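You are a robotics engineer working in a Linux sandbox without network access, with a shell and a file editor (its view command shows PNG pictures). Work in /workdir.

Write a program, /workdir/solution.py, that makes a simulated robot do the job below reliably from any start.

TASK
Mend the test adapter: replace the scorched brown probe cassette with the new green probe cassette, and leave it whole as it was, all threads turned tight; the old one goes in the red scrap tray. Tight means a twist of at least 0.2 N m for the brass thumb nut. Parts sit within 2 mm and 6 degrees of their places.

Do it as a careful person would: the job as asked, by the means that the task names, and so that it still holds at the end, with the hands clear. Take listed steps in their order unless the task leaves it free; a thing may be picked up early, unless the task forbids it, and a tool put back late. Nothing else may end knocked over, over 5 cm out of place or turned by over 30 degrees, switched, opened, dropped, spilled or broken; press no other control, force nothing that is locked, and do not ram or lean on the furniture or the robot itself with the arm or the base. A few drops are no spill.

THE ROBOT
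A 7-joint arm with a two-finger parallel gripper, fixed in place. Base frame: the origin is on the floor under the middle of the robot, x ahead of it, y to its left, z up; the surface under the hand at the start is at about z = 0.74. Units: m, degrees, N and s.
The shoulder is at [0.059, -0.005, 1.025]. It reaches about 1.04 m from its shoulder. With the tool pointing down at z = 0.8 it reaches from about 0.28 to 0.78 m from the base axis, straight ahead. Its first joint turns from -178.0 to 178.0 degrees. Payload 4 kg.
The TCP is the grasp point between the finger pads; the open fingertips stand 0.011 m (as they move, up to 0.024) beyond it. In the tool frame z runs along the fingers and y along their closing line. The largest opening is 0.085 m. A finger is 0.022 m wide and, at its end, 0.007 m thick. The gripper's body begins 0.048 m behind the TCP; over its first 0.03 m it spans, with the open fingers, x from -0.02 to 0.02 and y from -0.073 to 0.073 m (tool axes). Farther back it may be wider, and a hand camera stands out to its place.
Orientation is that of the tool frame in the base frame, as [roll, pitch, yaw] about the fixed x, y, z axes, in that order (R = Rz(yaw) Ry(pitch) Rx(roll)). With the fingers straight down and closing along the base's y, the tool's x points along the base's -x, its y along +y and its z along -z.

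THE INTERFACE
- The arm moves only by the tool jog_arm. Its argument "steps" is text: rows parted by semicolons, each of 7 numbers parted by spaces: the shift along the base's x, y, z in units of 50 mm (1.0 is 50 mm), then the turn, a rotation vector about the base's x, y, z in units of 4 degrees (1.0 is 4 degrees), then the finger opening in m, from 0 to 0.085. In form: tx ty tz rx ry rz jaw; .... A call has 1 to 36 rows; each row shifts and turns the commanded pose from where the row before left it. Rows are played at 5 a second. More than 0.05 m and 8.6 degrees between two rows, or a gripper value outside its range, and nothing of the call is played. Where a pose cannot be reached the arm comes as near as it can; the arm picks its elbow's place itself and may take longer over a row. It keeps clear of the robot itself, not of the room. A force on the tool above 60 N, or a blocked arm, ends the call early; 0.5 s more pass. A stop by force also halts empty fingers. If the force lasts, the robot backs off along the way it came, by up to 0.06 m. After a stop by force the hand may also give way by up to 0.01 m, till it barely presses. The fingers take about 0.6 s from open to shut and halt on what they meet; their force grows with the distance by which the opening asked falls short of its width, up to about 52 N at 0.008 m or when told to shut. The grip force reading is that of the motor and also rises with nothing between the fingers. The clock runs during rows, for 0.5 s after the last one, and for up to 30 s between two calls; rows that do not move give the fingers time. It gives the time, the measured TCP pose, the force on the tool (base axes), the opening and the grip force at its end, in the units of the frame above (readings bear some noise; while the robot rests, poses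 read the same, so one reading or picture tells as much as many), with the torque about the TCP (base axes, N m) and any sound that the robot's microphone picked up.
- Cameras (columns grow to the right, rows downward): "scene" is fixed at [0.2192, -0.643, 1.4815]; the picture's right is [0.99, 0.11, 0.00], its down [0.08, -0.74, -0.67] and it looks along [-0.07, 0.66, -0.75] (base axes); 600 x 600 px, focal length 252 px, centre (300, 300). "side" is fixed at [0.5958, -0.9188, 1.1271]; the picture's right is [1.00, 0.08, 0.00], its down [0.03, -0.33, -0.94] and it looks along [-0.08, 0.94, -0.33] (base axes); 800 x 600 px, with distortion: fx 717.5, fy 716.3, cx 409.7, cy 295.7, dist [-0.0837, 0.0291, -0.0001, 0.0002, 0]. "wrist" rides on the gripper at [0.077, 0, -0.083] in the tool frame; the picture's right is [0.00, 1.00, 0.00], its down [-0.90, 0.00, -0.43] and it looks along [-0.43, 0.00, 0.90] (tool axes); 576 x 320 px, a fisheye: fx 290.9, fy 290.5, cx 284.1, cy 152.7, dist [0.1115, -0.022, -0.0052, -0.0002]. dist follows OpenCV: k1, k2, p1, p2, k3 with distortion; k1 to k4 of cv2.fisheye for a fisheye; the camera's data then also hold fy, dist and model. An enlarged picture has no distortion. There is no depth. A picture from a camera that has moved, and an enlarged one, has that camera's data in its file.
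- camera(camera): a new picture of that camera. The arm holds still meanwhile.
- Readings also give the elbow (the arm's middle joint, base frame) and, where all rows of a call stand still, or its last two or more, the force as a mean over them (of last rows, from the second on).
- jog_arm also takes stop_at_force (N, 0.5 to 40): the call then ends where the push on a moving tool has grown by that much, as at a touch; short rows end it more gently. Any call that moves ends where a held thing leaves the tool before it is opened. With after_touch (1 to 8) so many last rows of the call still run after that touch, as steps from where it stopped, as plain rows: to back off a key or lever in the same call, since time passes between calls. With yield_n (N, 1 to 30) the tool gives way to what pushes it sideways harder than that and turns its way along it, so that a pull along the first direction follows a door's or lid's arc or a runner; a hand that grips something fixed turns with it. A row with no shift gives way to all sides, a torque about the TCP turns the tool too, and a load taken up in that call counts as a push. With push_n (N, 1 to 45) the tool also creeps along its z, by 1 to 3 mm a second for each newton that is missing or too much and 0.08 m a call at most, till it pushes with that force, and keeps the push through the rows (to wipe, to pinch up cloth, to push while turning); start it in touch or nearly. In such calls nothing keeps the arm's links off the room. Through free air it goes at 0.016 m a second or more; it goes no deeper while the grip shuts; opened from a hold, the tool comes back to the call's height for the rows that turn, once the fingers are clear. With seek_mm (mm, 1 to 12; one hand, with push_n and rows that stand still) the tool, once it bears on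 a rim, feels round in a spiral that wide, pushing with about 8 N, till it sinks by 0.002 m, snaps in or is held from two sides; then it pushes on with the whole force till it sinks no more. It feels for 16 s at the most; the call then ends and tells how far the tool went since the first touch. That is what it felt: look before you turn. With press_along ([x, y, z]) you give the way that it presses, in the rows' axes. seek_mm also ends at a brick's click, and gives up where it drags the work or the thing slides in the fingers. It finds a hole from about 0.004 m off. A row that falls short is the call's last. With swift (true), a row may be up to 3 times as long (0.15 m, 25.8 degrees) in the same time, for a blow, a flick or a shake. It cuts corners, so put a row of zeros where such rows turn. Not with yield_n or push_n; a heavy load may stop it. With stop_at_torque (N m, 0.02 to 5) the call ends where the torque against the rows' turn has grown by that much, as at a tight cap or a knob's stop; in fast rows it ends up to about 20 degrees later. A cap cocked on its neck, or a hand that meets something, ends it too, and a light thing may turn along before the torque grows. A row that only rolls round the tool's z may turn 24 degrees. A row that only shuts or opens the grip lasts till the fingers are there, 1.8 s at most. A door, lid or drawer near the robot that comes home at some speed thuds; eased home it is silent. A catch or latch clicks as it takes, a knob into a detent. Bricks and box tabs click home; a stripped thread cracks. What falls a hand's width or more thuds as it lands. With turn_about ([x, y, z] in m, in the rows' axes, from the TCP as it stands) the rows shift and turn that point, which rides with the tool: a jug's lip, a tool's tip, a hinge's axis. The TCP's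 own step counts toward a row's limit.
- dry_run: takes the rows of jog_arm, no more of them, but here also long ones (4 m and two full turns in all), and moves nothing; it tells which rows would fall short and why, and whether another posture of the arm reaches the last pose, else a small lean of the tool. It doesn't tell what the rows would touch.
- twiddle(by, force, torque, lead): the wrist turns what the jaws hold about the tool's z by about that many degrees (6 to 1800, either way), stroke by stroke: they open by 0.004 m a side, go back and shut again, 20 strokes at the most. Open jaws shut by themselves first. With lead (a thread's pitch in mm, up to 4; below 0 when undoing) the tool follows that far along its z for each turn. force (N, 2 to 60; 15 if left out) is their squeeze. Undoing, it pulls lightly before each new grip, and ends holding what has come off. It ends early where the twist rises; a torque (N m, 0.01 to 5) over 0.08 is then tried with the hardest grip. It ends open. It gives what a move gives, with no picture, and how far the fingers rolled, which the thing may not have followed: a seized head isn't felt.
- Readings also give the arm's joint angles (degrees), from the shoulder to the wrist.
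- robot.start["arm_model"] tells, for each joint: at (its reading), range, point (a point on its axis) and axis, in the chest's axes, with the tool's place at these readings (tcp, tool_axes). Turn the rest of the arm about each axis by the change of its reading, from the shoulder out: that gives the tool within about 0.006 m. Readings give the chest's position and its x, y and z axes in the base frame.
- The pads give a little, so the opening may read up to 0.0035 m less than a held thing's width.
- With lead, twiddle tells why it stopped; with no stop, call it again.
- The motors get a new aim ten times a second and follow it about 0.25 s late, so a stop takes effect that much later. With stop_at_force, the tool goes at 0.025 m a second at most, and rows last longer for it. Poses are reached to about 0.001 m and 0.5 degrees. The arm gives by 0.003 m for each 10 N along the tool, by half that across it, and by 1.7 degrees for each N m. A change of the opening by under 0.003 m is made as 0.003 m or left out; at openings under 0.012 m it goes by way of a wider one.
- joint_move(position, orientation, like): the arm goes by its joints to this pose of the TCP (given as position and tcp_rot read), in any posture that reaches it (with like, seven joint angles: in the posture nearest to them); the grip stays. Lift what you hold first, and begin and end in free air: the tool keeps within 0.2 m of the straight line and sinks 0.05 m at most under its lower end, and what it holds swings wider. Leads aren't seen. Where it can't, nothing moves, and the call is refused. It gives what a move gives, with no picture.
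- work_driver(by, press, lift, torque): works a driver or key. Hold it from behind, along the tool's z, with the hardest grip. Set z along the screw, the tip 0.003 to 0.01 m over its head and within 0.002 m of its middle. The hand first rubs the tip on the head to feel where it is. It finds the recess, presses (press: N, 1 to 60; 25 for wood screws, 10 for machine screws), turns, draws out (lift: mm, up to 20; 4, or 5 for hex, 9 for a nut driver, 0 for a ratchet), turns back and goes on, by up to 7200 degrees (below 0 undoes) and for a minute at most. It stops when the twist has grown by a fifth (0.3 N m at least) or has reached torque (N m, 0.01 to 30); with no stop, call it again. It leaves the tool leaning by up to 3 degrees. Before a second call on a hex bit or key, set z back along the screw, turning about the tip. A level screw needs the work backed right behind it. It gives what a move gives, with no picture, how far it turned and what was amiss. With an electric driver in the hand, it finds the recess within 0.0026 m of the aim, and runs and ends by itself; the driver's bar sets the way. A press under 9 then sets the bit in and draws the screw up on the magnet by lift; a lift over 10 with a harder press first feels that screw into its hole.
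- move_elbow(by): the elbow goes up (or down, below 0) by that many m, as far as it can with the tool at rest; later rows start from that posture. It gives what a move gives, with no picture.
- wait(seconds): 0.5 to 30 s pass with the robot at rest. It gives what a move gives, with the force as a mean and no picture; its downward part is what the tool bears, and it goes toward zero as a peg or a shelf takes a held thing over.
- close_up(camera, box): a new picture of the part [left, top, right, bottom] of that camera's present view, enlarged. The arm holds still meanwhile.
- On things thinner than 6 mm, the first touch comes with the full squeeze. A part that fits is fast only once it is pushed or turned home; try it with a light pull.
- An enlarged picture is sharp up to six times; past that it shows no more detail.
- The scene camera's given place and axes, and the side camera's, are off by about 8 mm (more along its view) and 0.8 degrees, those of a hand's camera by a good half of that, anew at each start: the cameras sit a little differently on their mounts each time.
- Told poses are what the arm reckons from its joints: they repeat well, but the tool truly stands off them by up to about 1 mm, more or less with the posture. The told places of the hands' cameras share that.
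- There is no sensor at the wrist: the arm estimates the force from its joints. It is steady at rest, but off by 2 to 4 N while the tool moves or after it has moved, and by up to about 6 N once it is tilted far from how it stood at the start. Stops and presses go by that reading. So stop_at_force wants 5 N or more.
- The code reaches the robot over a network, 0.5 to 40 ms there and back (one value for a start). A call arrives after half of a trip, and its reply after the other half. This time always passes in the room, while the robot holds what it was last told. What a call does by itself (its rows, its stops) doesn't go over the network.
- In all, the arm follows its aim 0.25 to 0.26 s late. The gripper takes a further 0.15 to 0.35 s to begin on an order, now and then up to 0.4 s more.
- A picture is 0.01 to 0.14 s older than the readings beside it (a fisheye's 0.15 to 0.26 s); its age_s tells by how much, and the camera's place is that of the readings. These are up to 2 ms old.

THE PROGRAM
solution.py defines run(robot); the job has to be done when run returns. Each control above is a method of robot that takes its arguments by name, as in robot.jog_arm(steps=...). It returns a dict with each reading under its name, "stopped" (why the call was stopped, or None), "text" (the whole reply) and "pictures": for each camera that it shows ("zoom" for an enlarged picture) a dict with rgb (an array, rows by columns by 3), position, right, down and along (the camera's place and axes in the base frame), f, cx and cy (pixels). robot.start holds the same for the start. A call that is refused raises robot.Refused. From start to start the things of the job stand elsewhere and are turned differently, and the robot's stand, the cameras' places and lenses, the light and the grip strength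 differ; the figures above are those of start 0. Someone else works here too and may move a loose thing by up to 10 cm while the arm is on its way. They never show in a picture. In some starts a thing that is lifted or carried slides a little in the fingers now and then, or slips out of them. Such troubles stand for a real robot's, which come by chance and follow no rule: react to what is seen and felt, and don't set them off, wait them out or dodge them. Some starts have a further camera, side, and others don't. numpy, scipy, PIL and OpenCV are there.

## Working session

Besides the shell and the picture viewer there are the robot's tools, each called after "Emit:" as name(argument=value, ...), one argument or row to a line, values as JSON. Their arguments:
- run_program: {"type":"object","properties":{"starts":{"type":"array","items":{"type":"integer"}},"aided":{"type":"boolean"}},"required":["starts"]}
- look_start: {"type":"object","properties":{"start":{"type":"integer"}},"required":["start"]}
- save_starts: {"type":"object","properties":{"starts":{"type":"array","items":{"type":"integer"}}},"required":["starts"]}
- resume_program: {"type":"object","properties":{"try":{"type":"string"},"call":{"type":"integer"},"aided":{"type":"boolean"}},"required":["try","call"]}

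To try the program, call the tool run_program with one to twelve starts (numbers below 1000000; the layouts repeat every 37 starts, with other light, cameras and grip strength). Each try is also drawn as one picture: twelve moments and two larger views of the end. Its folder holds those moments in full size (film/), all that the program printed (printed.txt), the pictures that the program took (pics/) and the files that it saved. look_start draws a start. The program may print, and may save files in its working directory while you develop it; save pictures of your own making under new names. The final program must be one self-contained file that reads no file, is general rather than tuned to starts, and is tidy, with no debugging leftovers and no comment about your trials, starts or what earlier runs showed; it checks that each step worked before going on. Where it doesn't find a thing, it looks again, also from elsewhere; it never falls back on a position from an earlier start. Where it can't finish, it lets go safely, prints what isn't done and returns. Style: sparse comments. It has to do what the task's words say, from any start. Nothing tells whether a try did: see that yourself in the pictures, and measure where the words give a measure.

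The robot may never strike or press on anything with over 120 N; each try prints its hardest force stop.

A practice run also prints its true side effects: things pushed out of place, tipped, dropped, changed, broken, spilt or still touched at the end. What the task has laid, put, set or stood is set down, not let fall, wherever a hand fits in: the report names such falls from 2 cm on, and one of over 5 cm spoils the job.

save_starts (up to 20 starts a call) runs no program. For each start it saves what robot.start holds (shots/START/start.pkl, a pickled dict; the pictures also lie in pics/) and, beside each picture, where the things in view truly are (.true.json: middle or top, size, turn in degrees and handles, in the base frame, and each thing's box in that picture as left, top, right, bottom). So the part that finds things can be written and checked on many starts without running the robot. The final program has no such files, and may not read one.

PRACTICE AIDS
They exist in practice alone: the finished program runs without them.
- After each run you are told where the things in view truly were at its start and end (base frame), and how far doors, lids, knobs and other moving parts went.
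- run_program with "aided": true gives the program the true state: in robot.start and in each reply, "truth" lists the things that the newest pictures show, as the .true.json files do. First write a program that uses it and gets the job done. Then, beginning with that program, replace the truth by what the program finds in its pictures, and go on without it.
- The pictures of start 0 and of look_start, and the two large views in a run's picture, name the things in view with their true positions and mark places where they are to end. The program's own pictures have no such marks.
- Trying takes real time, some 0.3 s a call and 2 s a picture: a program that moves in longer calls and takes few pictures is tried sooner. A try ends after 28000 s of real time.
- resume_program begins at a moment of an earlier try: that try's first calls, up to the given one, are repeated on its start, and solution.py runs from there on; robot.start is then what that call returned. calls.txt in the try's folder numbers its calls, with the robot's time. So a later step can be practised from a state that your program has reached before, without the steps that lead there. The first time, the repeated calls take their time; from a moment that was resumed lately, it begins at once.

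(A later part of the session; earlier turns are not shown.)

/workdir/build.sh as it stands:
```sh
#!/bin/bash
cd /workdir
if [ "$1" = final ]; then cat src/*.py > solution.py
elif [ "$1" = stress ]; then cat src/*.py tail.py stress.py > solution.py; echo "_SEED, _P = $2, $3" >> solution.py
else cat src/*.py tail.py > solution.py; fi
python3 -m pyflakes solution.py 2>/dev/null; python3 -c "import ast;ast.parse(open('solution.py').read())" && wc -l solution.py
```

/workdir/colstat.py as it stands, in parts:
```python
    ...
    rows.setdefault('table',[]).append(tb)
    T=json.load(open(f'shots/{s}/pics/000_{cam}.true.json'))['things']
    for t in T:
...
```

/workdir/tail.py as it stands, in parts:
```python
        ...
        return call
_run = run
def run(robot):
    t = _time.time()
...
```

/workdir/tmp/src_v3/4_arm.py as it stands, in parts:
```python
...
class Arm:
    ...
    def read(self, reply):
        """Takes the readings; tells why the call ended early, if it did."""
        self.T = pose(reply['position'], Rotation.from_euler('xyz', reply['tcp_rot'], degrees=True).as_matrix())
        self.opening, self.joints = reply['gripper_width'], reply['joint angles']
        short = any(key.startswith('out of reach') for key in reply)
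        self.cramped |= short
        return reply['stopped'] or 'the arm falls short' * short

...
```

Emit:
run_program(
  starts=[3,4,5,6,7,8,9,10,11,13],
  aided=true,
)

```text
start 3: the program crashed; ended at 1509 s after 443 calls; force stops 0; side effects: none; picture: runs/017_start3/film.png
truly, at the start (base frame, m): grey test adapter middle [0.611, 0.009, 0.778], turned -135.0 degrees; green probe cassette middle [0.673, 0.264, 0.755], turned -2.0 degrees; blue clamping frame middle [0.612, 0.009, 0.799], turned -135.0 degrees; brass thumb nut middle [0.658, 0.055, 0.812], turned -135.0 degrees; brass thumb nut middle [0.565, -0.038, 0.812], turned -135.0 degrees; scorched brown probe cassette middle [0.612, 0.009, 0.789], turned -135.0 degrees; red scrap tray top [0.575, -0.24, 0.744], turned -90.0 degrees; red scrap tray middle [0.575, -0.24, 0.755], turned -90.0 degrees
truly, at the end (base frame, m): grey test adapter middle [0.611, 0.009, 0.778], turned -135.0 degrees; green probe cassette middle [0.611, 0.008, 0.789], turned -135.0 degrees; blue clamping frame middle [0.612, 0.008, 0.799], turned -135.0 degrees; brass thumb nut middle [0.658, 0.055, 0.812], turned 58.0 degrees; brass thumb nut middle [0.565, -0.038, 0.812], turned 126.0 degrees; scorched brown probe cassette middle [0.576, -0.24, 0.759], turned -90.0 degrees; red scrap tray top [0.575, -0.24, 0.744], turned -90.0 degrees; red scrap tray middle [0.575, -0.24, 0.755], turned -90.0 degrees; leaflet middle [0.873, 0.006, 0.873], turned -84.0 degrees
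Trouble: stopped in row 12: the held thing left the tool; the commanded pose is now the measured one.
Trouble: stopped in row 6: the held thing left the tool; the commanded pose is now the measured one.
Trouble: stopped in row 5: the held thing left the tool; the commanded pose is now the measured one.
Done.
real 546 s, 90 views
Traceback (most recent call last):
  File "solution.py", line 1690, in run
    _pickle.dump((_VIEWS, [(s[0], s[1], s[2].__dict__, s[3], [(o.__dict__, P) for o, P in s[4]], *s[5:]) for s in _SHOTS]), open('shots.pkl', 'wb'))
    ~~~~~~~~~~~~^^^^^^^^^^^^^^^^^^^^^^^^^^^^^^^^^^^^^^^^^^^^^^^^^^^^^^^^^^^^^^^^^^^^^^^^^^^^^^^^^^^^^^^^^^^^^^^^^^^^^^^^^^^^^^^^^^^^^^^^^^^^^^^^^^^^
_pickle.PicklingError: Can't pickle <class '<run_path>.Grip'>: import of module '<run_path>' failed

start 4: the program crashed; ended at 1286 s after 348 calls; force stops 0; side effects: none; picture: runs/017_start4/film.png
truly, at the start (base frame, m): grey test adapter middle [0.681, -0.07, 0.778], turned -67.0 degrees; green probe cassette middle [0.7, 0.116, 0.755], turned 30.0 degrees; blue clamping frame middle [0.682, -0.07, 0.799], turned -67.0 degrees; brass thumb nut middle [0.656, -0.009, 0.812], turned -67.0 degrees; brass thumb nut middle [0.707, -0.131, 0.812], turned -67.0 degrees; scorched brown probe cassette middle [0.682, -0.07, 0.789], turned -67.0 degrees; red scrap tray top [0.575, -0.29, 0.744], turned -90.0 degrees; red scrap tray middle [0.575, -0.29, 0.755], turned -90.0 degrees
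truly, at the end (base frame, m): grey test adapter middle [0.681, -0.07, 0.778], turned -67.0 degrees; green probe cassette middle [0.682, -0.07, 0.789], turned -67.0 degrees; blue clamping frame middle [0.682, -0.07, 0.799], turned -67.0 degrees; brass thumb nut middle [0.656, -0.009, 0.812], turned 94.0 degrees; brass thumb nut middle [0.707, -0.131, 0.812], turned -120.0 degrees; scorched brown probe cassette middle [0.576, -0.289, 0.759], turned -90.0 degrees; red scrap tray top [0.575, -0.29, 0.744], turned -90.0 degrees; red scrap tray middle [0.575, -0.29, 0.755], turned -90.0 degrees
Done.
real 488 s, 65 views
Traceback (most recent call last):
  File "solution.py", line 1690, in run
    _pickle.dump((_VIEWS, [(s[0], s[1], s[2].__dict__, s[3], [(o.__dict__, P) for o, P in s[4]], *s[5:]) for s in _SHOTS]), open('shots.pkl', 'wb'))
    ~~~~~~~~~~~~^^^^^^^^^^^^^^^^^^^^^^^^^^^^^^^^^^^^^^^^^^^^^^^^^^^^^^^^^^^^^^^^^^^^^^^^^^^^^^^^^^^^^^^^^^^^^^^^^^^^^^^^^^^^^^^^^^^^^^^^^^^^^^^^^^^^
_pickle.PicklingError: Can't pickle <class '<run_path>.Grip'>: import of module '<run_path>' failed

start 5: the program crashed; ended at 1345 s after 373 calls; force stops 0; side effects: none; picture: runs/017_start5/film.png
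truly, at the start (base frame, m): grey test adapter middle [0.555, 0.443, 0.778], turned 4.0 degrees; green probe cassette middle [0.321, 0.484, 0.755], turned -59.0 degrees; blue clamping frame middle [0.555, 0.444, 0.799], turned 4.0 degrees; brass thumb nut middle [0.489, 0.439, 0.812], turned 4.0 degrees; brass thumb nut middle [0.621, 0.448, 0.812], turned 4.0 degrees; scorched brown probe cassette middle [0.555, 0.444, 0.789], turned 4.0 degrees; red scrap tray top [0.647, 0.237, 0.744], turned -45.0 degrees; red scrap tray middle [0.647, 0.237, 0.755], turned -45.0 degrees
truly, at the end (base frame, m): grey test adapter middle [0.552, 0.44, 0.778], turned 5.0 degrees; green probe cassette middle [0.552, 0.441, 0.789], turned -175.0 degrees; blue clamping frame middle [0.553, 0.441, 0.799], turned 5.0 degrees; brass thumb nut middle [0.487, 0.435, 0.812], turned -29.0 degrees; brass thumb nut middle [0.618, 0.447, 0.812], turned -52.0 degrees; scorched brown probe cassette middle [0.648, 0.238, 0.759], turned -45.0 degrees; red scrap tray top [0.647, 0.237, 0.744], turned -45.0 degrees; red scrap tray middle [0.647, 0.237, 0.755], turned -45.0 degrees
Done.
real 513 s, 71 views
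Traceback (most recent call last):
  File "solution.py", line 1690, in run
    _pickle.dump((_VIEWS, [(s[0], s[1], s[2].__dict__, s[3], [(o.__dict__, P) for o, P in s[4]], *s[5:]) for s in _SHOTS]), open('shots.pkl', 'wb'))
    ~~~~~~~~~~~~^^^^^^^^^^^^^^^^^^^^^^^^^^^^^^^^^^^^^^^^^^^^^^^^^^^^^^^^^^^^^^^^^^^^^^^^^^^^^^^^^^^^^^^^^^^^^^^^^^^^^^^^^^^^^^^^^^^^^^^^^^^^^^^^^^^^
_pickle.PicklingError: Can't pickle <class '<run_path>.Grip'>: import of module '<run_path>' failed

start 6: the program crashed; ended at 1282 s after 343 calls; force stops 0; side effects: none; picture: runs/017_start6/film.png
truly, at the start (base frame, m): grey test adapter middle [0.581, 0.261, 0.778], turned -46.0 degrees; green probe cassette middle [0.471, 0.58, 0.755], turned -95.0 degrees; blue clamping frame middle [0.581, 0.261, 0.799], turned -46.0 degrees; brass thumb nut middle [0.535, 0.309, 0.812], turned -46.0 degrees; brass thumb nut middle [0.627, 0.214, 0.812], turned -46.0 degrees; scorched brown probe cassette middle [0.581, 0.261, 0.789], turned -46.0 degrees; red scrap tray top [0.617, 0.497, 0.744], turned -68.0 degrees
truly, at the end (base frame, m): grey test adapter middle [0.581, 0.26, 0.778], turned -46.0 degrees; green probe cassette middle [0.581, 0.261, 0.789], turned 134.0 degrees; blue clamping frame middle [0.582, 0.261, 0.799], turned -46.0 degrees; brass thumb nut middle [0.535, 0.308, 0.812], turned 141.0 degrees; brass thumb nut middle [0.627, 0.214, 0.812], turned -62.0 degrees; scorched brown probe cassette middle [0.623, 0.484, 0.759], turned 112.0 degrees; red scrap tray top [0.617, 0.497, 0.744], turned -68.0 degrees
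Done.
real 475 s, 65 views
Traceback (most recent call last):
  File "solution.py", line 1690, in run
    _pickle.dump((_VIEWS, [(s[0], s[1], s[2].__dict__, s[3], [(o.__dict__, P) for o, P in s[4]], *s[5:]) for s in _SHOTS]), open('shots.pkl', 'wb'))
    ~~~~~~~~~~~~^^^^^^^^^^^^^^^^^^^^^^^^^^^^^^^^^^^^^^^^^^^^^^^^^^^^^^^^^^^^^^^^^^^^^^^^^^^^^^^^^^^^^^^^^^^^^^^^^^^^^^^^^^^^^^^^^^^^^^^^^^^^^^^^^^^^
_pickle.PicklingError: Can't pickle <class '<run_path>.Grip'>: import of module '<run_path>' failed

start 7: the program crashed; ended at 1330 s after 359 calls; force stops 0; side effects: none; picture: runs/017_start7/film.png
truly, at the start (base frame, m): grey test adapter middle [0.135, 0.687, 0.778], turned -8.0 degrees; green probe cassette middle [0.251, 0.456, 0.755], turned 123.0 degrees; blue clamping frame middle [0.135, 0.688, 0.799], turned -8.0 degrees; brass thumb nut middle [0.069, 0.698, 0.812], turned -8.0 degrees; brass thumb nut middle [0.2, 0.678, 0.812], turned -8.0 degrees; scorched brown probe cassette middle [0.135, 0.688, 0.789], turned -8.0 degrees; red scrap tray top [0.39, 0.575, 0.744], turned 0.0 degrees
truly, at the end (base frame, m): grey test adapter middle [0.135, 0.687, 0.778], turned -9.0 degrees; green probe cassette middle [0.134, 0.688, 0.789], turned -9.0 degrees; blue clamping frame middle [0.135, 0.688, 0.799], turned -8.0 degrees; brass thumb nut middle [0.069, 0.698, 0.812], turned -80.0 degrees; brass thumb nut middle [0.2, 0.678, 0.812], turned -144.0 degrees; scorched brown probe cassette middle [0.391, 0.577, 0.759], turned 0.0 degrees; red scrap tray top [0.39, 0.575, 0.744], turned 0.0 degrees; red scrap tray middle [0.39, 0.575, 0.755], turned 0.0 degrees
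Trouble: stopped in row 4: the held thing left the tool; the commanded pose is now the measured one.
Done.
real 488 s, 71 views
Traceback (most recent call last):
  File "solution.py", line 1690, in run
    _pickle.dump((_VIEWS, [(s[0], s[1], s[2].__dict__, s[3], [(o.__dict__, P) for o, P in s[4]], *s[5:]) for s in _SHOTS]), open('shots.pkl', 'wb'))
    ~~~~~~~~~~~~^^^^^^^^^^^^^^^^^^^^^^^^^^^^^^^^^^^^^^^^^^^^^^^^^^^^^^^^^^^^^^^^^^^^^^^^^^^^^^^^^^^^^^^^^^^^^^^^^^^^^^^^^^^^^^^^^^^^^^^^^^^^^^^^^^^^
_pickle.PicklingError: Can't pickle <class '<run_path>.Grip'>: import of module '<run_path>' failed

start 8: the program crashed; ended at 1329 s after 340 calls; force stops 0; side effects: none; picture: runs/017_start8/film.png
truly, at the start (base frame, m): grey test adapter middle [0.538, 0.052, 0.778], turned -58.0 degrees; green probe cassette middle [0.722, 0.159, 0.755], turned 62.0 degrees; blue clamping frame middle [0.539, 0.053, 0.799], turned -58.0 degrees; brass thumb nut middle [0.503, 0.109, 0.812], turned -58.0 degrees; brass thumb nut middle [0.574, -0.003, 0.812], turned -58.0 degrees; scorched brown probe cassette middle [0.539, 0.053, 0.789], turned -58.0 degrees; red scrap tray top [0.575, -0.19, 0.744], turned -90.0 degrees; red scrap tray middle [0.575, -0.19, 0.755], turned -90.0 degrees
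truly, at the end (base frame, m): grey test adapter middle [0.538, 0.053, 0.778], turned -58.0 degrees; green probe cassette middle [0.539, 0.053, 0.789], turned -58.0 degrees; blue clamping frame middle [0.539, 0.053, 0.799], turned -58.0 degrees; brass thumb nut middle [0.504, 0.109, 0.812], turned 146.0 degrees; brass thumb nut middle [0.574, -0.003, 0.812], turned -110.0 degrees; scorched brown probe cassette middle [0.575, -0.191, 0.759], turned -90.0 degrees; red scrap tray top [0.575, -0.19, 0.744], turned -90.0 degrees; red scrap tray middle [0.575, -0.19, 0.755], turned -90.0 degrees
Done.
real 490 s, 65 views
Traceback (most recent call last):
  File "solution.py", line 1690, in run
    _pickle.dump((_VIEWS, [(s[0], s[1], s[2].__dict__, s[3], [(o.__dict__, P) for o, P in s[4]], *s[5:]) for s in _SHOTS]), open('shots.pkl', 'wb'))
    ~~~~~~~~~~~~^^^^^^^^^^^^^^^^^^^^^^^^^^^^^^^^^^^^^^^^^^^^^^^^^^^^^^^^^^^^^^^^^^^^^^^^^^^^^^^^^^^^^^^^^^^^^^^^^^^^^^^^^^^^^^^^^^^^^^^^^^^^^^^^^^^^
_pickle.PicklingError: Can't pickle <class '<run_path>.Grip'>: import of module '<run_path>' failed

start 9: the program crashed; ended at 1453 s after 432 calls; force stops 0; side effects: none; picture: runs/017_start9/film.png
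truly, at the start (base frame, m): grey test adapter middle [0.501, 0.562, 0.778], turned -30.0 degrees; green probe cassette middle [0.675, 0.309, 0.755], turned 131.0 degrees; blue clamping frame middle [0.501, 0.563, 0.799], turned -30.0 degrees; brass thumb nut middle [0.444, 0.596, 0.812], turned -30.0 degrees; brass thumb nut middle [0.558, 0.53, 0.812], turned -30.0 degrees; scorched brown probe cassette middle [0.501, 0.563, 0.789], turned -30.0 degrees; red scrap tray top [0.45, 0.32, 0.744], turned 50.0 degrees; red scrap tray middle [0.45, 0.32, 0.755], turned 50.0 degrees
truly, at the end (base frame, m): grey test adapter middle [0.497, 0.558, 0.778], turned -29.0 degrees; green probe cassette middle [0.498, 0.558, 0.789], turned 151.0 degrees; blue clamping frame middle [0.498, 0.559, 0.799], turned -29.0 degrees; brass thumb nut middle [0.44, 0.59, 0.812], turned -84.0 degrees; brass thumb nut middle [0.556, 0.527, 0.812], turned -103.0 degrees; scorched brown probe cassette middle [0.452, 0.321, 0.759], turned 50.0 degrees; red scrap tray top [0.45, 0.32, 0.744], turned 50.0 degrees; red scrap tray middle [0.45, 0.32, 0.755], turned 50.0 degrees
Trouble: stopped in row 8: the held thing left the tool; the commanded pose is now the measured one.
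Done.
real 540 s, 81 views
Traceback (most recent call last):
  File "solution.py", line 1690, in run
    _pickle.dump((_VIEWS, [(s[0], s[1], s[2].__dict__, s[3], [(o.__dict__, P) for o, P in s[4]], *s[5:]) for s in _SHOTS]), open('shots.pkl', 'wb'))
    ~~~~~~~~~~~~^^^^^^^^^^^^^^^^^^^^^^^^^^^^^^^^^^^^^^^^^^^^^^^^^^^^^^^^^^^^^^^^^^^^^^^^^^^^^^^^^^^^^^^^^^^^^^^^^^^^^^^^^^^^^^^^^^^^^^^^^^^^^^^^^^^^
_pickle.PicklingError: Can't pickle <class '<run_path>.Grip'>: import of module '<run_path>' failed

start 10: the program crashed; ended at 1337 s after 349 calls; force stops 0; side effects: none; picture: runs/017_start10/film.png
truly, at the start (base frame, m): grey test adapter middle [0.445, 0.443, 0.778], turned 3.0 degrees; green probe cassette middle [0.191, 0.551, 0.755], turned -5.0 degrees; blue clamping frame middle [0.445, 0.444, 0.799], turned 3.0 degrees; brass thumb nut middle [0.379, 0.44, 0.812], turned 3.0 degrees; brass thumb nut middle [0.511, 0.448, 0.812], turned 3.0 degrees; scorched brown probe cassette middle [0.445, 0.444, 0.789], turned 3.0 degrees; red scrap tray top [0.612, 0.272, 0.744], turned -45.0 degrees; red scrap tray middle [0.612, 0.272, 0.755], turned -45.0 degrees
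truly, at the end (base frame, m): grey test adapter middle [0.445, 0.443, 0.778], turned 3.0 degrees; green probe cassette middle [0.445, 0.444, 0.789], turned -177.0 degrees; blue clamping frame middle [0.445, 0.444, 0.799], turned 3.0 degrees; brass thumb nut middle [0.379, 0.44, 0.812], turned -174.0 degrees; brass thumb nut middle [0.511, 0.447, 0.812], turned -30.0 degrees; scorched brown probe cassette middle [0.612, 0.274, 0.759], turned -45.0 degrees; red scrap tray top [0.612, 0.272, 0.744], turned -45.0 degrees; red scrap tray middle [0.612, 0.272, 0.755], turned -45.0 degrees
Trouble: the green cassette is not between the fingers.
Done.
real 493 s, 72 views
Traceback (most recent call last):
  File "solution.py", line 1690, in run
    _pickle.dump((_VIEWS, [(s[0], s[1], s[2].__dict__, s[3], [(o.__dict__, P) for o, P in s[4]], *s[5:]) for s in _SHOTS]), open('shots.pkl', 'wb'))
    ~~~~~~~~~~~~^^^^^^^^^^^^^^^^^^^^^^^^^^^^^^^^^^^^^^^^^^^^^^^^^^^^^^^^^^^^^^^^^^^^^^^^^^^^^^^^^^^^^^^^^^^^^^^^^^^^^^^^^^^^^^^^^^^^^^^^^^^^^^^^^^^^
_pickle.PicklingError: Can't pickle <class '<run_path>.Grip'>: import of module '<run_path>' failed

start 11: the program crashed; ended at 1363 s after 365 calls; force stops 0; side effects: none; picture: runs/017_start11/film.png
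truly, at the start (base frame, m): grey test adapter middle [0.525, 0.502, 0.778], turned -57.0 degrees; green probe cassette middle [0.359, 0.245, 0.755], turned -131.0 degrees; blue clamping frame middle [0.526, 0.503, 0.799], turned -57.0 degrees; brass thumb nut middle [0.49, 0.558, 0.812], turned -57.0 degrees; brass thumb nut middle [0.562, 0.448, 0.812], turned -57.0 degrees; scorched brown probe cassette middle [0.526, 0.503, 0.789], turned -57.0 degrees; red scrap tray top [0.602, 0.268, 0.744], turned 56.0 degrees; red scrap tray middle [0.602, 0.268, 0.755], turned 56.0 degrees
truly, at the end (base frame, m): grey test adapter middle [0.517, 0.494, 0.778], turned -57.0 degrees; green probe cassette middle [0.518, 0.494, 0.789], turned -57.0 degrees; blue clamping frame middle [0.518, 0.494, 0.799], turned -57.0 degrees; brass thumb nut middle [0.482, 0.549, 0.812], turned 63.0 degrees; brass thumb nut middle [0.554, 0.439, 0.812], turned -116.0 degrees; scorched brown probe cassette middle [0.602, 0.269, 0.759], turned -124.0 degrees; red scrap tray top [0.602, 0.268, 0.744], turned 56.0 degrees; red scrap tray middle [0.602, 0.268, 0.755], turned 56.0 degrees
Done.
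real 486 s, 69 views
Traceback (most recent call last):
  File "solution.py", line 1690, in run
    _pickle.dump((_VIEWS, [(s[0], s[1], s[2].__dict__, s[3], [(o.__dict__, P) for o, P in s[4]], *s[5:]) for s in _SHOTS]), open('shots.pkl', 'wb'))
    ~~~~~~~~~~~~^^^^^^^^^^^^^^^^^^^^^^^^^^^^^^^^^^^^^^^^^^^^^^^^^^^^^^^^^^^^^^^^^^^^^^^^^^^^^^^^^^^^^^^^^^^^^^^^^^^^^^^^^^^^^^^^^^^^^^^^^^^^^^^^^^^^
_pickle.PicklingError: Can't pickle <class '<run_path>.Grip'>: import of module '<run_path>' failed

start 13: the program crashed; ended at 1464 s after 425 calls; force stops 0; side effects: none; picture: runs/017_start13/film.png
truly, at the start (base frame, m): grey test adapter middle [0.526, 0.5, 0.778], turned -23.0 degrees; green probe cassette middle [0.309, 0.469, 0.755], turned 65.0 degrees; blue clamping frame middle [0.526, 0.501, 0.799], turned -23.0 degrees; brass thumb nut middle [0.465, 0.527, 0.812], turned -23.0 degrees; brass thumb nut middle [0.586, 0.475, 0.812], turned -23.0 degrees; scorched brown probe cassette middle [0.526, 0.501, 0.789], turned -23.0 degrees; red scrap tray top [0.647, 0.237, 0.744], turned -45.0 degrees
truly, at the end (base frame, m): grey test adapter middle [0.517, 0.491, 0.778], turned -23.0 degrees; green probe cassette middle [0.518, 0.492, 0.789], turned -23.0 degrees; blue clamping frame middle [0.518, 0.492, 0.799], turned -23.0 degrees; brass thumb nut middle [0.457, 0.518, 0.812], turned -147.0 degrees; brass thumb nut middle [0.578, 0.466, 0.812], turned -75.0 degrees; scorched brown probe cassette middle [0.648, 0.236, 0.759], turned -45.0 degrees; red scrap tray top [0.647, 0.237, 0.744], turned -45.0 degrees; red scrap tray middle [0.647, 0.237, 0.755], turned -45.0 degrees
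Trouble: stopped in row 9: the held thing left the tool; the commanded pose is now the measured one.
Trouble: no way to reach it.
Trouble: the thumb nut is not between the fingers.
Done.
real 550 s, 85 views
Traceback (most recent call last):
  File "solution.py", line 1690, in run
    _pickle.dump((_VIEWS, [(s[0], s[1], s[2].__dict__, s[3], [(o.__dict__, P) for o, P in s[4]], *s[5:]) for s in _SHOTS]), open('shots.pkl', 'wb'))
    ~~~~~~~~~~~~^^^^^^^^^^^^^^^^^^^^^^^^^^^^^^^^^^^^^^^^^^^^^^^^^^^^^^^^^^^^^^^^^^^^^^^^^^^^^^^^^^^^^^^^^^^^^^^^^^^^^^^^^^^^^^^^^^^^^^^^^^^^^^^^^^^^
_pickle.PicklingError: Can't pickle <class '<run_path>.Grip'>: import of module '<run_path>' failed
```

```bash
cd /workdir && python3 - <<'E'
s=open('tail.py').read()
s=s.replace("s[2].__dict__","_plain(s[2])").replace("(o.__dict__, P)","(_plain(o), P)").replace("_run = run\n","def _plain(s): return {k: v for k, v in s.__dict__.items() if 'grips' not in k}\n_run = run\n")
open('tail.py','w').write(s)
E
for s in 3 9 10 13; do echo == $s; python3 ev.py $s | grep -v "^[0-9]* > \(release\|park\|tighten\)"; done
```

```text
== 3
42 > take_off nut1
120 > take_off nut2
175 ! lift Trouble('stopped in row 12: the held thing left the tool; the commanded p
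203 rec nut2 True [v18 v19] brass score 0.87 <0.5661 -0.0379 0.8099 y-0.0 t0.6> TRUTH [([0.582, 0.18, 0.748], 80.0, 0), ([0.565, -0.038, 0.818], -84.0, 0)]
204 > take_off nut2
229 ! lift Trouble('stopped in row 6: the held thing left the tool; the commanded po
256 rec nut2 False [v21] brass score 0.93 <0.5660 -0.0379 0.8102 y-0.2 t0.0> TRUTH [([0.582, 0.18, 0.748], 80.0, 0), ([0.565, -0.038, 0.818], -78.0, 0)]
267 rec nut2 True [v26 v27] brass score 0.87 <0.5657 -0.0383 0.8105 y-0.1 t0.5> TRUTH [([0.582, 0.18, 0.748], 80.0, 0), ([0.565, -0.038, 0.818], -78.0, 0)]
268 > take_off nut2
327 > take_off frame
357 ! park Trouble('stopped in row 5: the held thing left the tool; the commanded po
383 rec frame True [v39 v40] blue score 0.95 <0.5564 0.1067 0.7478 y43.4 t17.5> TRUTH [([0.556, 0.106, 0.753], -136.0, 162)]
384 > take_off frame
387 ! choose NoWay('no way to reach it')
447 > scrap
504 > put_on new
565 > put_on frame
627 > put_on nut1
750 > put_on nut2
868 > check
== 9
69 > drag [-0.0185, -0.0236, -0.0]
101 > take_off nut1
177 > take_off nut2
260 > take_off frame
319 > scrap
388 > put_on new
449 > put_on frame
468 ! lift Trouble('stopped in row 8: the held thing left the tool; the commanded po
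496 rec frame True [v47 v48] blue score 0.73 <0.1072 0.6007 0.7392 y86.3 t4.1> TRUTH [([0.109, 0.601, 0.745], 86.0, 0)]
497 > put_on frame
558 > put_on nut1
675 > put_on nut2
791 > drag [0.0175, 0.0227, -0.0]
820 > check
== 10
39 > take_off nut1
116 > take_off nut2
195 > take_off frame
255 > scrap
314 > put_on new
330 ! shut_on Trouble('the green cassette is not between the fingers')  | [v32] green score -0.04 <0.2017 0.5659 0.7400 y176.1 t0.0> d [11.2, 13.9, -0.0]
358 rec new True [v35 v36] green score 0.89 <0.1137 0.5711 0.7401 y176.4 t1.8> TRUTH [([0.114, 0.57, 0.755], -4.0, 0)]
359 > put_on new
423 > put_on frame
478 > put_on nut1
594 > put_on nut2
705 > check
== 13
45 > drag [-0.0102, -0.011, -0.0]
74 > take_off nut1
156 > take_off nut2
239 > take_off frame
292 > scrap
354 > put_on new
418 > put_on frame
473 > put_on nut1
495 ! lift Trouble('stopped in row 9: the held thing left the tool; the commanded po
519 rec nut1 True [v49 v50] brass score 0.80 <0.3545 0.4385 0.7531 y34.3 t-89.3> TRUTH [([0.349, 0.446, 0.753], 36.0, 90), ([0.512, 0.331, 0.748], -47.0, 0)]
520 > put_on nut1
547 ! choose NoWay('no way to reach it')
579 > put_on nut1
696 > put_on nut2
710 ! shut_on Trouble('the thumb nut is not between the fingers')  | [v67] brass score -0.25 <0.5125 0.3300 0.7400 y-143.4 t0.0> d [0.0, 0.0, 0.0]
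737 rec nut2 True [v70 v71] brass score 0.86 <0.5252 0.2683 0.7400 y0.1 t0.2> TRUTH [([0.457, 0.518, 0.812], -147.0, 0), ([0.524, 0.269, 0.748], -48.0, 0)]
738 > put_on nut2
854 > check
```

View /workdir/runs/017_start10/film.png

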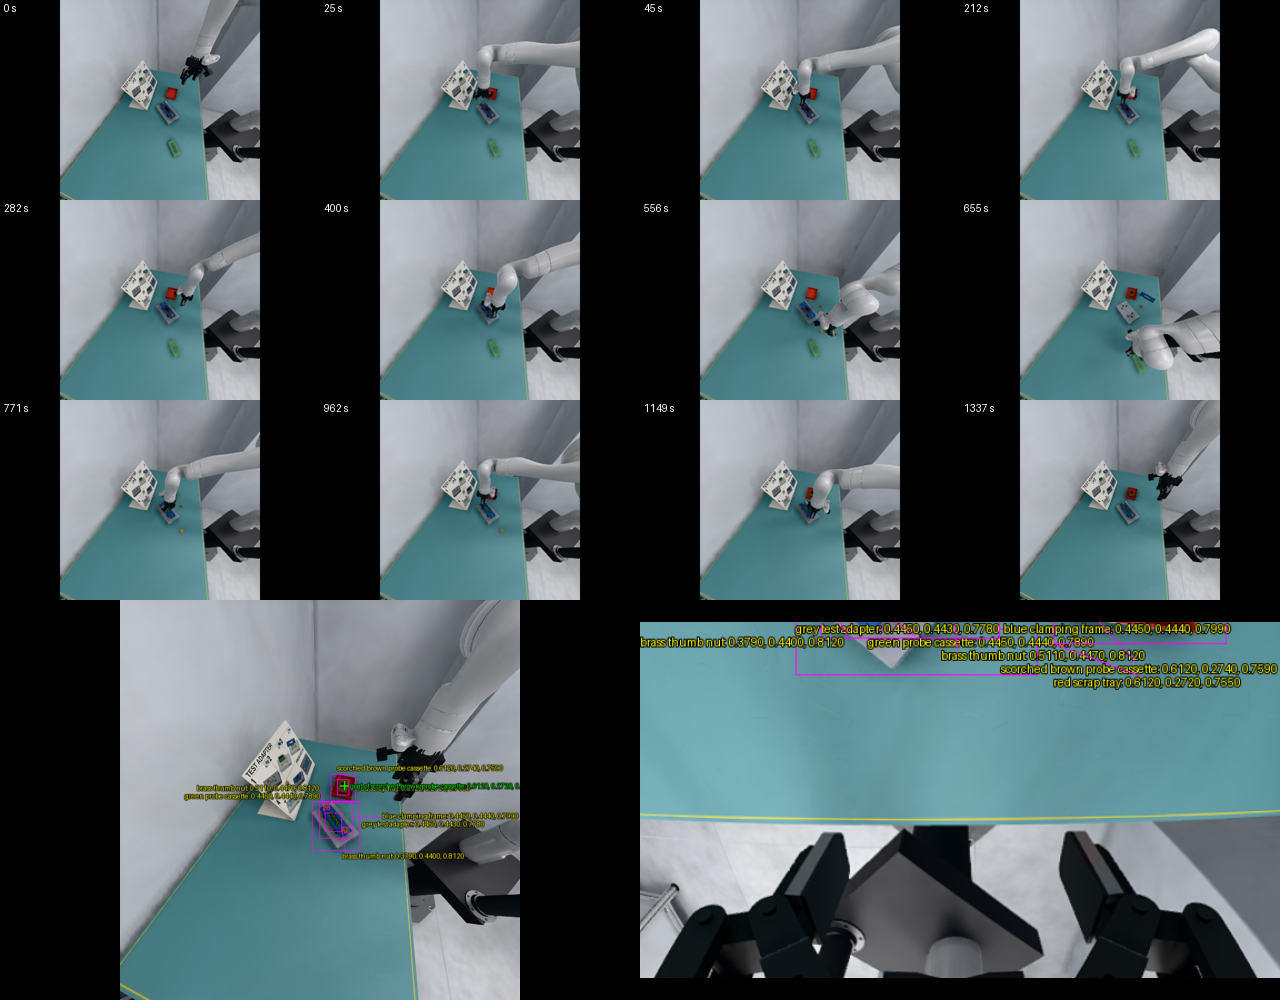

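```bash
cd /workdir && ls runs/017_start4/pics | head -20; ls runs/017_start4; grep -n "close_up\|camera" runs/017_start4/log.txt | sed -n '1,40p' | tr -s ' ' | tr '\n' ' '; grep -n "> put_on new" runs/017_start4/log.txt
```

```text
000_scene.json
000_scene.png
000_side.json
000_side.png
000_wrist.json
000_wrist.png
005_wrist.json
005_wrist.png
007_wrist.json
007_wrist.png
010_wrist.json
010_wrist.png
014_zoom.json
014_zoom.png
017_zoom.json
017_zoom.png
021_zoom.json
021_zoom.png
027_zoom.json
027_zoom.png
calls.txt
film
film.png
log.txt
pics
printed.txt
shots.pkl
solution.py
11: . camera v0 13: . camera v1 15: . camera v2 21: . close_up v3 26: . close_up v4 31: . close_up v5 38: . close_up v6 50: . close_up v7 65: . close_up v8 80: . close_up v9 92: . close_up v10 104: . camera v11 124: . close_up v12 132: . close_up v13 149: . close_up v14 168: . close_up v15 179: . close_up v16 190: . camera v17 208: . close_up v18 215: . close_up v19 222: . close_up v20 231: . close_up v21 240: . camera v22 260: . close_up v23 266: . close_up v24 274: . close_up v25 281: . close_up v26 291: . close_up v27 298: . camera v28 319: . close_up v29 329: . close_up v30 336: . close_up v31 347: . close_up v32 359: . close_up v33 365: . close_up v34 382: . close_up v35 390: . close_up v36 397: . close_up v37 408: . close_up v38 416: . close_up v39 322:> put_on new
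```

```bash
cd /workdir && python3 - <<'E'
import cv2,glob,numpy as np
from PIL import Image
P='runs/017_start4/pics/'
z=sorted(glob.glob(P+'*_zoom.png')); w=sorted(glob.glob(P+'*_wrist.png'))
allp=sorted(z+w[1:])
print(len(allp))
a=cv2.imread(allp[0]); a=cv2.resize(a,(1152,640),interpolation=cv2.INTER_CUBIC)
b=[cv2.resize(cv2.imread(allp[i]),(384,384),interpolation=cv2.INTER_AREA) for i in (30,33,35)]
cv2.imwrite('tmp/a.png',np.vstack([a,np.hstack(b)]))
E
```

```text
65
```

View /workdir/tmp/a.png

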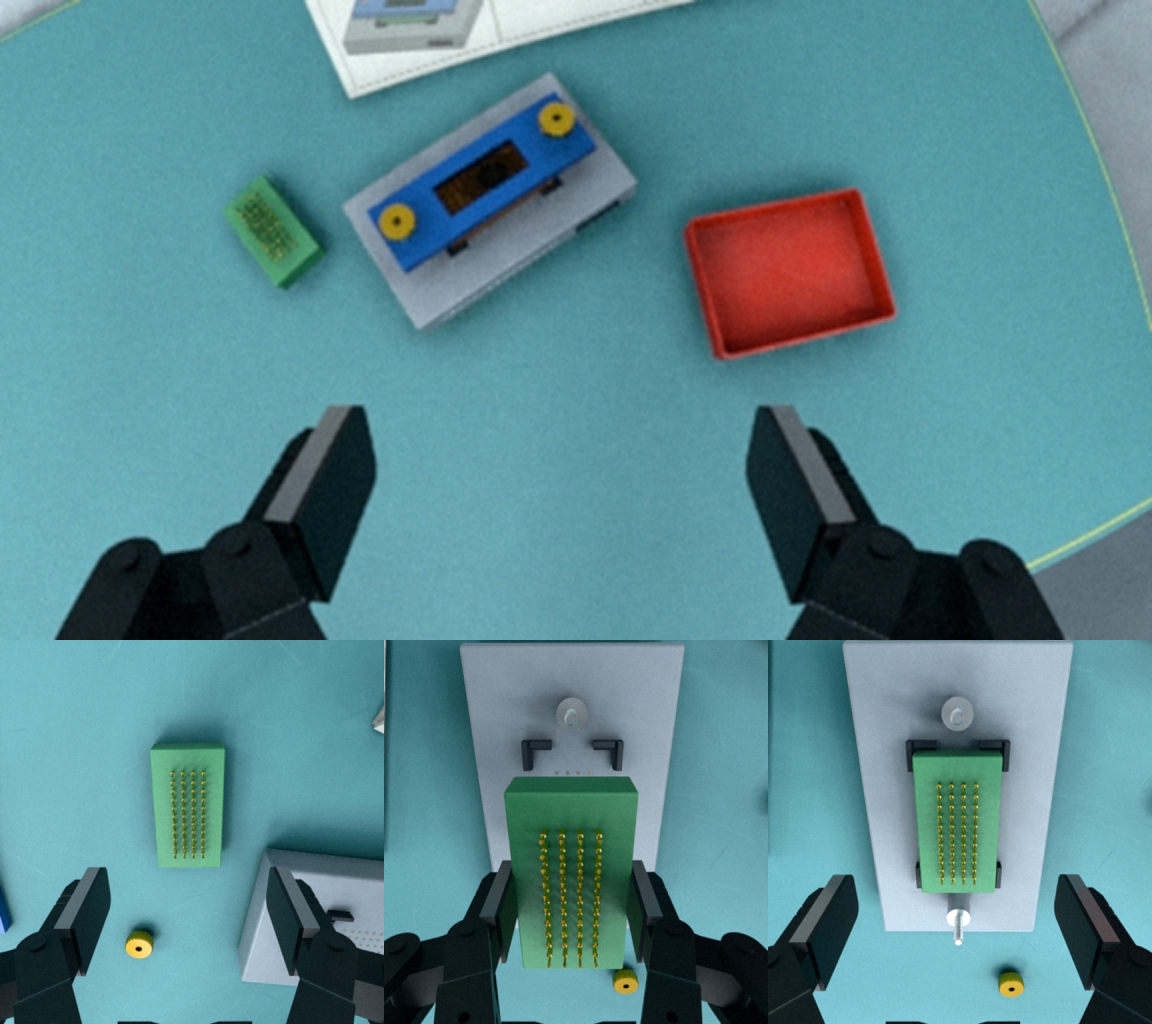

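```bash
cd /workdir && python3 - <<'E'
import cv2,glob,json,numpy as np
best=[]
for d in sorted(glob.glob('shots/*')):
    for f in glob.glob(d+'/pics/*.true.json'):
        t=json.load(open(f))
        L=t if isinstance(t,list) else t.get('things',t)
        for x in L:
            if isinstance(x,dict) and 'leaflet' in x.get('name',''):
                b=x.get('box'); 
                if b: best.append(((b[2]-b[0])*(b[3]-b[1]),f,b))
best.sort(reverse=True); print(best[:6])
ims=[]
for _,f,b in best[:2]:
    im=cv2.imread(f.replace('.true.json','.png')); b=[int(v) for v in b]
    c=im[max(0,b[1]):b[3],max(0,b[0]):b[2]]; s=700/max(c.shape[:2]); c=cv2.resize(c,None,fx=s,fy=s,interpolation=cv2.INTER_CUBIC)
    o=np.zeros((700,700,3),np.uint8); o[:c.shape[0],:c.shape[1]]=c; ims.append(o)
if ims: cv2.imwrite('tmp/a.png',np.hstack(ims))
E
ls tmp | head -50
```

```text
[(80290, 'shots/31/pics/000_wrist.true.json', [6, 200, 316, 459]), (73656, 'shots/15/pics/000_side.true.json', [442, 191, 721, 455]), (70125, 'shots/31/pics/000_side.true.json', [117, 132, 392, 387]), (59590, 'shots/15/pics/000_wrist.true.json', [122, 184, 417, 386]), (9396, 'shots/31/pics/000_scene.true.json', [247, 223, 334, 331]), (6500, 'shots/15/pics/000_scene.true.json', [131, 286, 196, 386])]
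H.pkl
a.png
aided_test.py
b.png
ba.pkl
c.png
crop.py
geo.py
nutev.py
pt.py
recs.pkl
src_v0
src_v1
src_v2
src_v3
```

View /workdir/tmp/a.png

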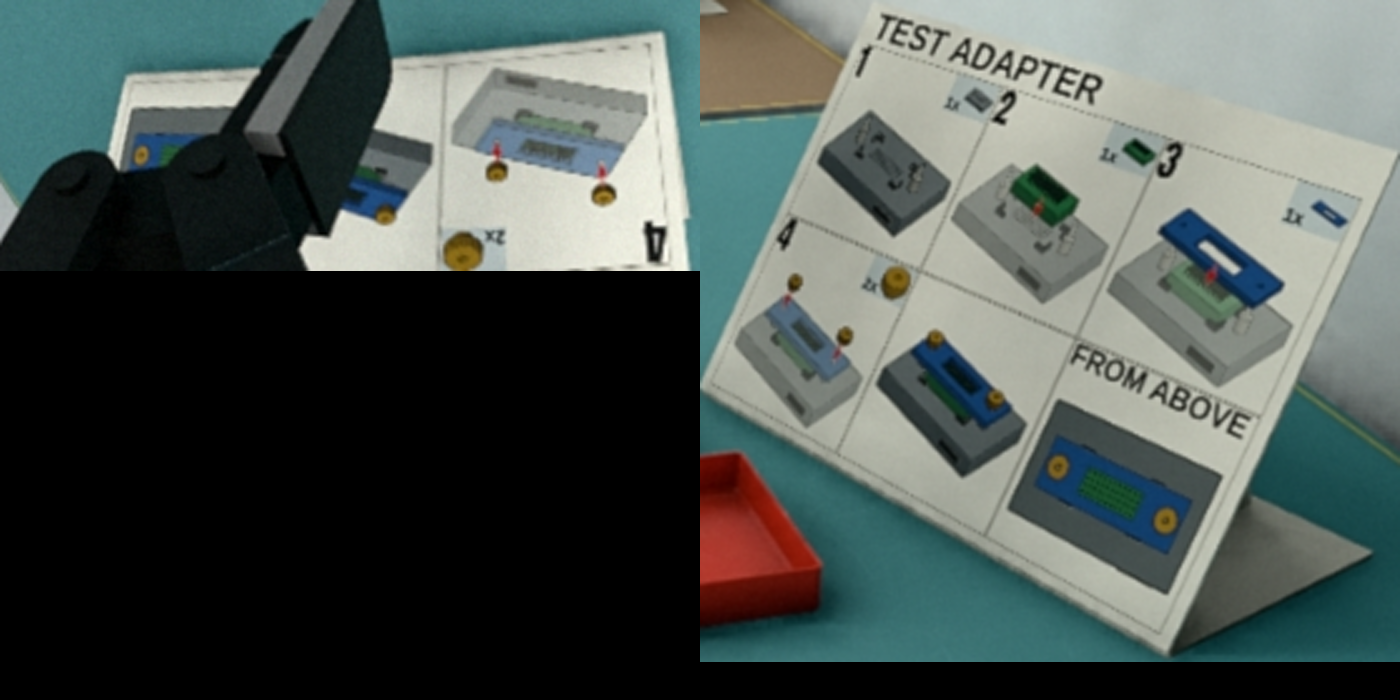

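```bash
cd /workdir && python3 - <<'E'
import cv2,glob,json,numpy as np
# white area in side pictures as a measure of how frontal the leaflet is
r=[]
for f in glob.glob('shots/*/pics/000_side.png'):
    im=cv2.imread(f); r.append(f)
print(len(r))
ims=[cv2.resize(cv2.imread(f),(260,195)) for f in sorted(r)[:20]]
for im,f in zip(ims,sorted(r)): cv2.putText(im,f.split('/')[1],(4,20),0,0.7,(255,0,255),2)
while len(ims)%5: ims.append(ims[0]*0)
cv2.imwrite('tmp/b.png',np.vstack([np.hstack(ims[i:i+5]) for i in range(0,len(ims),5)]))
E
```

```text
37
```

```bash
cd /workdir && grep "TRUTH frame" runs/017_start3/log.txt | sed -n '1p;$p'; grep -n "close_up\|camera\|> put_on frame\|> take_off frame\|> check" runs/017_start3/log.txt | tr -s ' ' | awk -F: '$1>320 && $1<460 || $1>560 && $1<640' | tr '\n' ' '; python3 - <<'E'
import cv2,glob,numpy as np
P='runs/017_start3/pics/'
z=sorted(glob.glob(P+'*_zoom.png')); w=sorted(glob.glob(P+'*_wrist.png'))
allp=sorted(z+w[1:])
b=[cv2.resize(cv2.imread(allp[i]),(420,420),interpolation=cv2.INTER_AREA) for i in (34,35,36,43,44,45)]
cv2.imwrite('tmp/a.png',np.vstack([np.hstack(b[:3]),np.hstack(b[3:])]))
E
```

```text
      TRUTH frame [([0.612, 0.009, 0.799], -135.0, 0)]
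          TRUTH frame [([0.612, 0.008, 0.799], -135.0, 180)]
326: . close_up v33 328:> take_off frame 333: . close_up v34 340: . close_up v35 349: . close_up v36 368: . camera v37 372: . camera v38 377: . close_up v39 381: . close_up v40 385:> take_off frame 391: . close_up v41 398: . close_up v42 409: . close_up v43 417: . camera v44 425: . camera v45 446: . close_up v46 454: . close_up v47 563: . close_up v59 566:> put_on frame 571: . close_up v60 579: . close_up v61 592: . close_up v62 600: . close_up v63 607: . close_up v64 625: . close_up v65 633: . close_up v66 639: . close_up v67 
```

View /workdir/tmp/a.png

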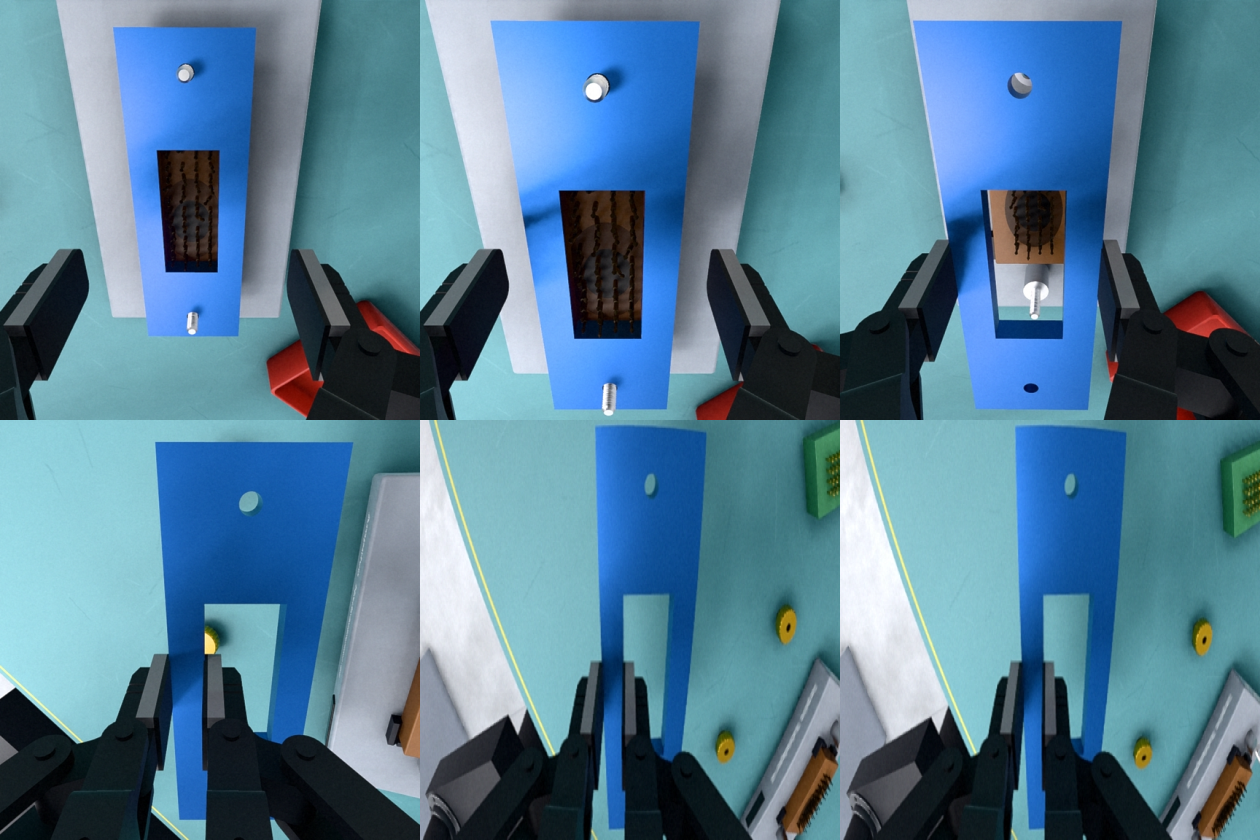

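```bash
cd /workdir && python3 - <<'E'
import cv2,glob,numpy as np
P='runs/017_start3/pics/'
z=sorted(glob.glob(P+'*_zoom.png')); w=sorted(glob.glob(P+'*_wrist.png'))
allp=sorted(z+w[1:])
out=[]
for i in (35,36,61,62,63,64):
    im=cv2.imread(allp[i]).astype(np.float32)
    g=im.sum(2); hp=cv2.GaussianBlur(g,(0,0),1.5)/cv2.GaussianBlur(g,(0,0),10)-1
    out.append(cv2.resize(np.uint8(np.clip(128+hp*6000,0,255)),(420,420),interpolation=cv2.INTER_AREA))
print(im.shape)
cv2.imwrite('tmp/a.png',np.vstack([np.hstack(out[:3]),np.hstack(out[3:])]))
E
```

```text
(576, 576, 3)
```

View /workdir/tmp/a.png

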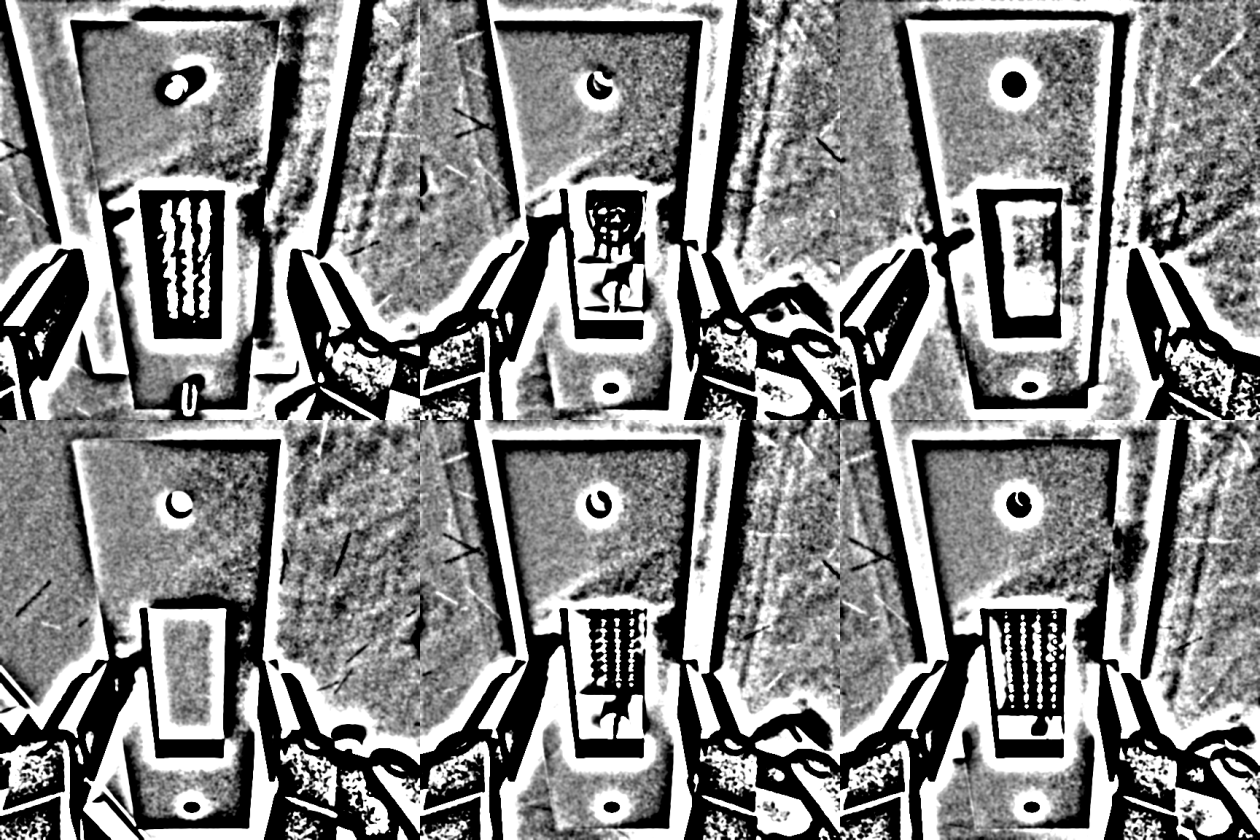

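```bash
cd /workdir && for d in runs/0*; do [ -f $d/log.txt ] || continue; if grep -q "^ *DROP" $d/log.txt; then continue; fi; n=$(grep -c "^ *! \(lift\|park\|seat\|scrap\).*left the tool" $d/log.txt); echo "$(basename $d) slips=$n $(grep 'TRUTH frame' $d/log.txt | tail -1 | awk '{print $NF}')"; done | column -c 200
```

```text
bash: column: command not found
```

```bash
cd /workdir && for d in runs/0*; do [ -f $d/log.txt ] || continue; if grep -q "^ *DROP" $d/log.txt; then continue; fi; n=$(grep -c "\. jog_arm.*left the tool" $d/log.txt); echo -n "$(basename $d | sed s/_start/:/) s$n $(grep 'TRUTH frame' $d/log.txt | tail -1 | awk '{print $NF}' | tr -d ')]') | "; done
```

```text
007:0 s0  | 007:32 s0  | 008:0 s0  | 008:1 s0  | 009:1 s0  | 010:0 s0 0 | 011:0 s0  | 012:0 s0 0 | 013:0 s2 0 | 014:1 s1 0 | 014:23 s1 0 | 014:32 s1 180 | 015:14 s1 0 | 015:2 s0 0 | 015:23 s0 0 | 015:24 s0 0 | 015:25 s0 0 | 015:32 s1 0 | 015:36 s0 0 | 015:9 s1 49 | 016:23 s1 56 | 016:7 s0 0 | 017:10 s0 0 | 017:11 s0 0 | 017:13 s1 0 | 017:3 s3 180 | 017:4 s0 0 | 017:5 s0 0 | 017:6 s0 0 | 017:7 s1 0 | 017:8 s0 0 | 017:9 s1 0 | 
```

```bash
cd /workdir && ./build.sh && rm -rf runs/00*/pics runs/01[0-5]*/pics; df -h . | tail -1
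```

```text
1691 solution.py
/dev/vda        252G  3.9G   78G   5% /
```

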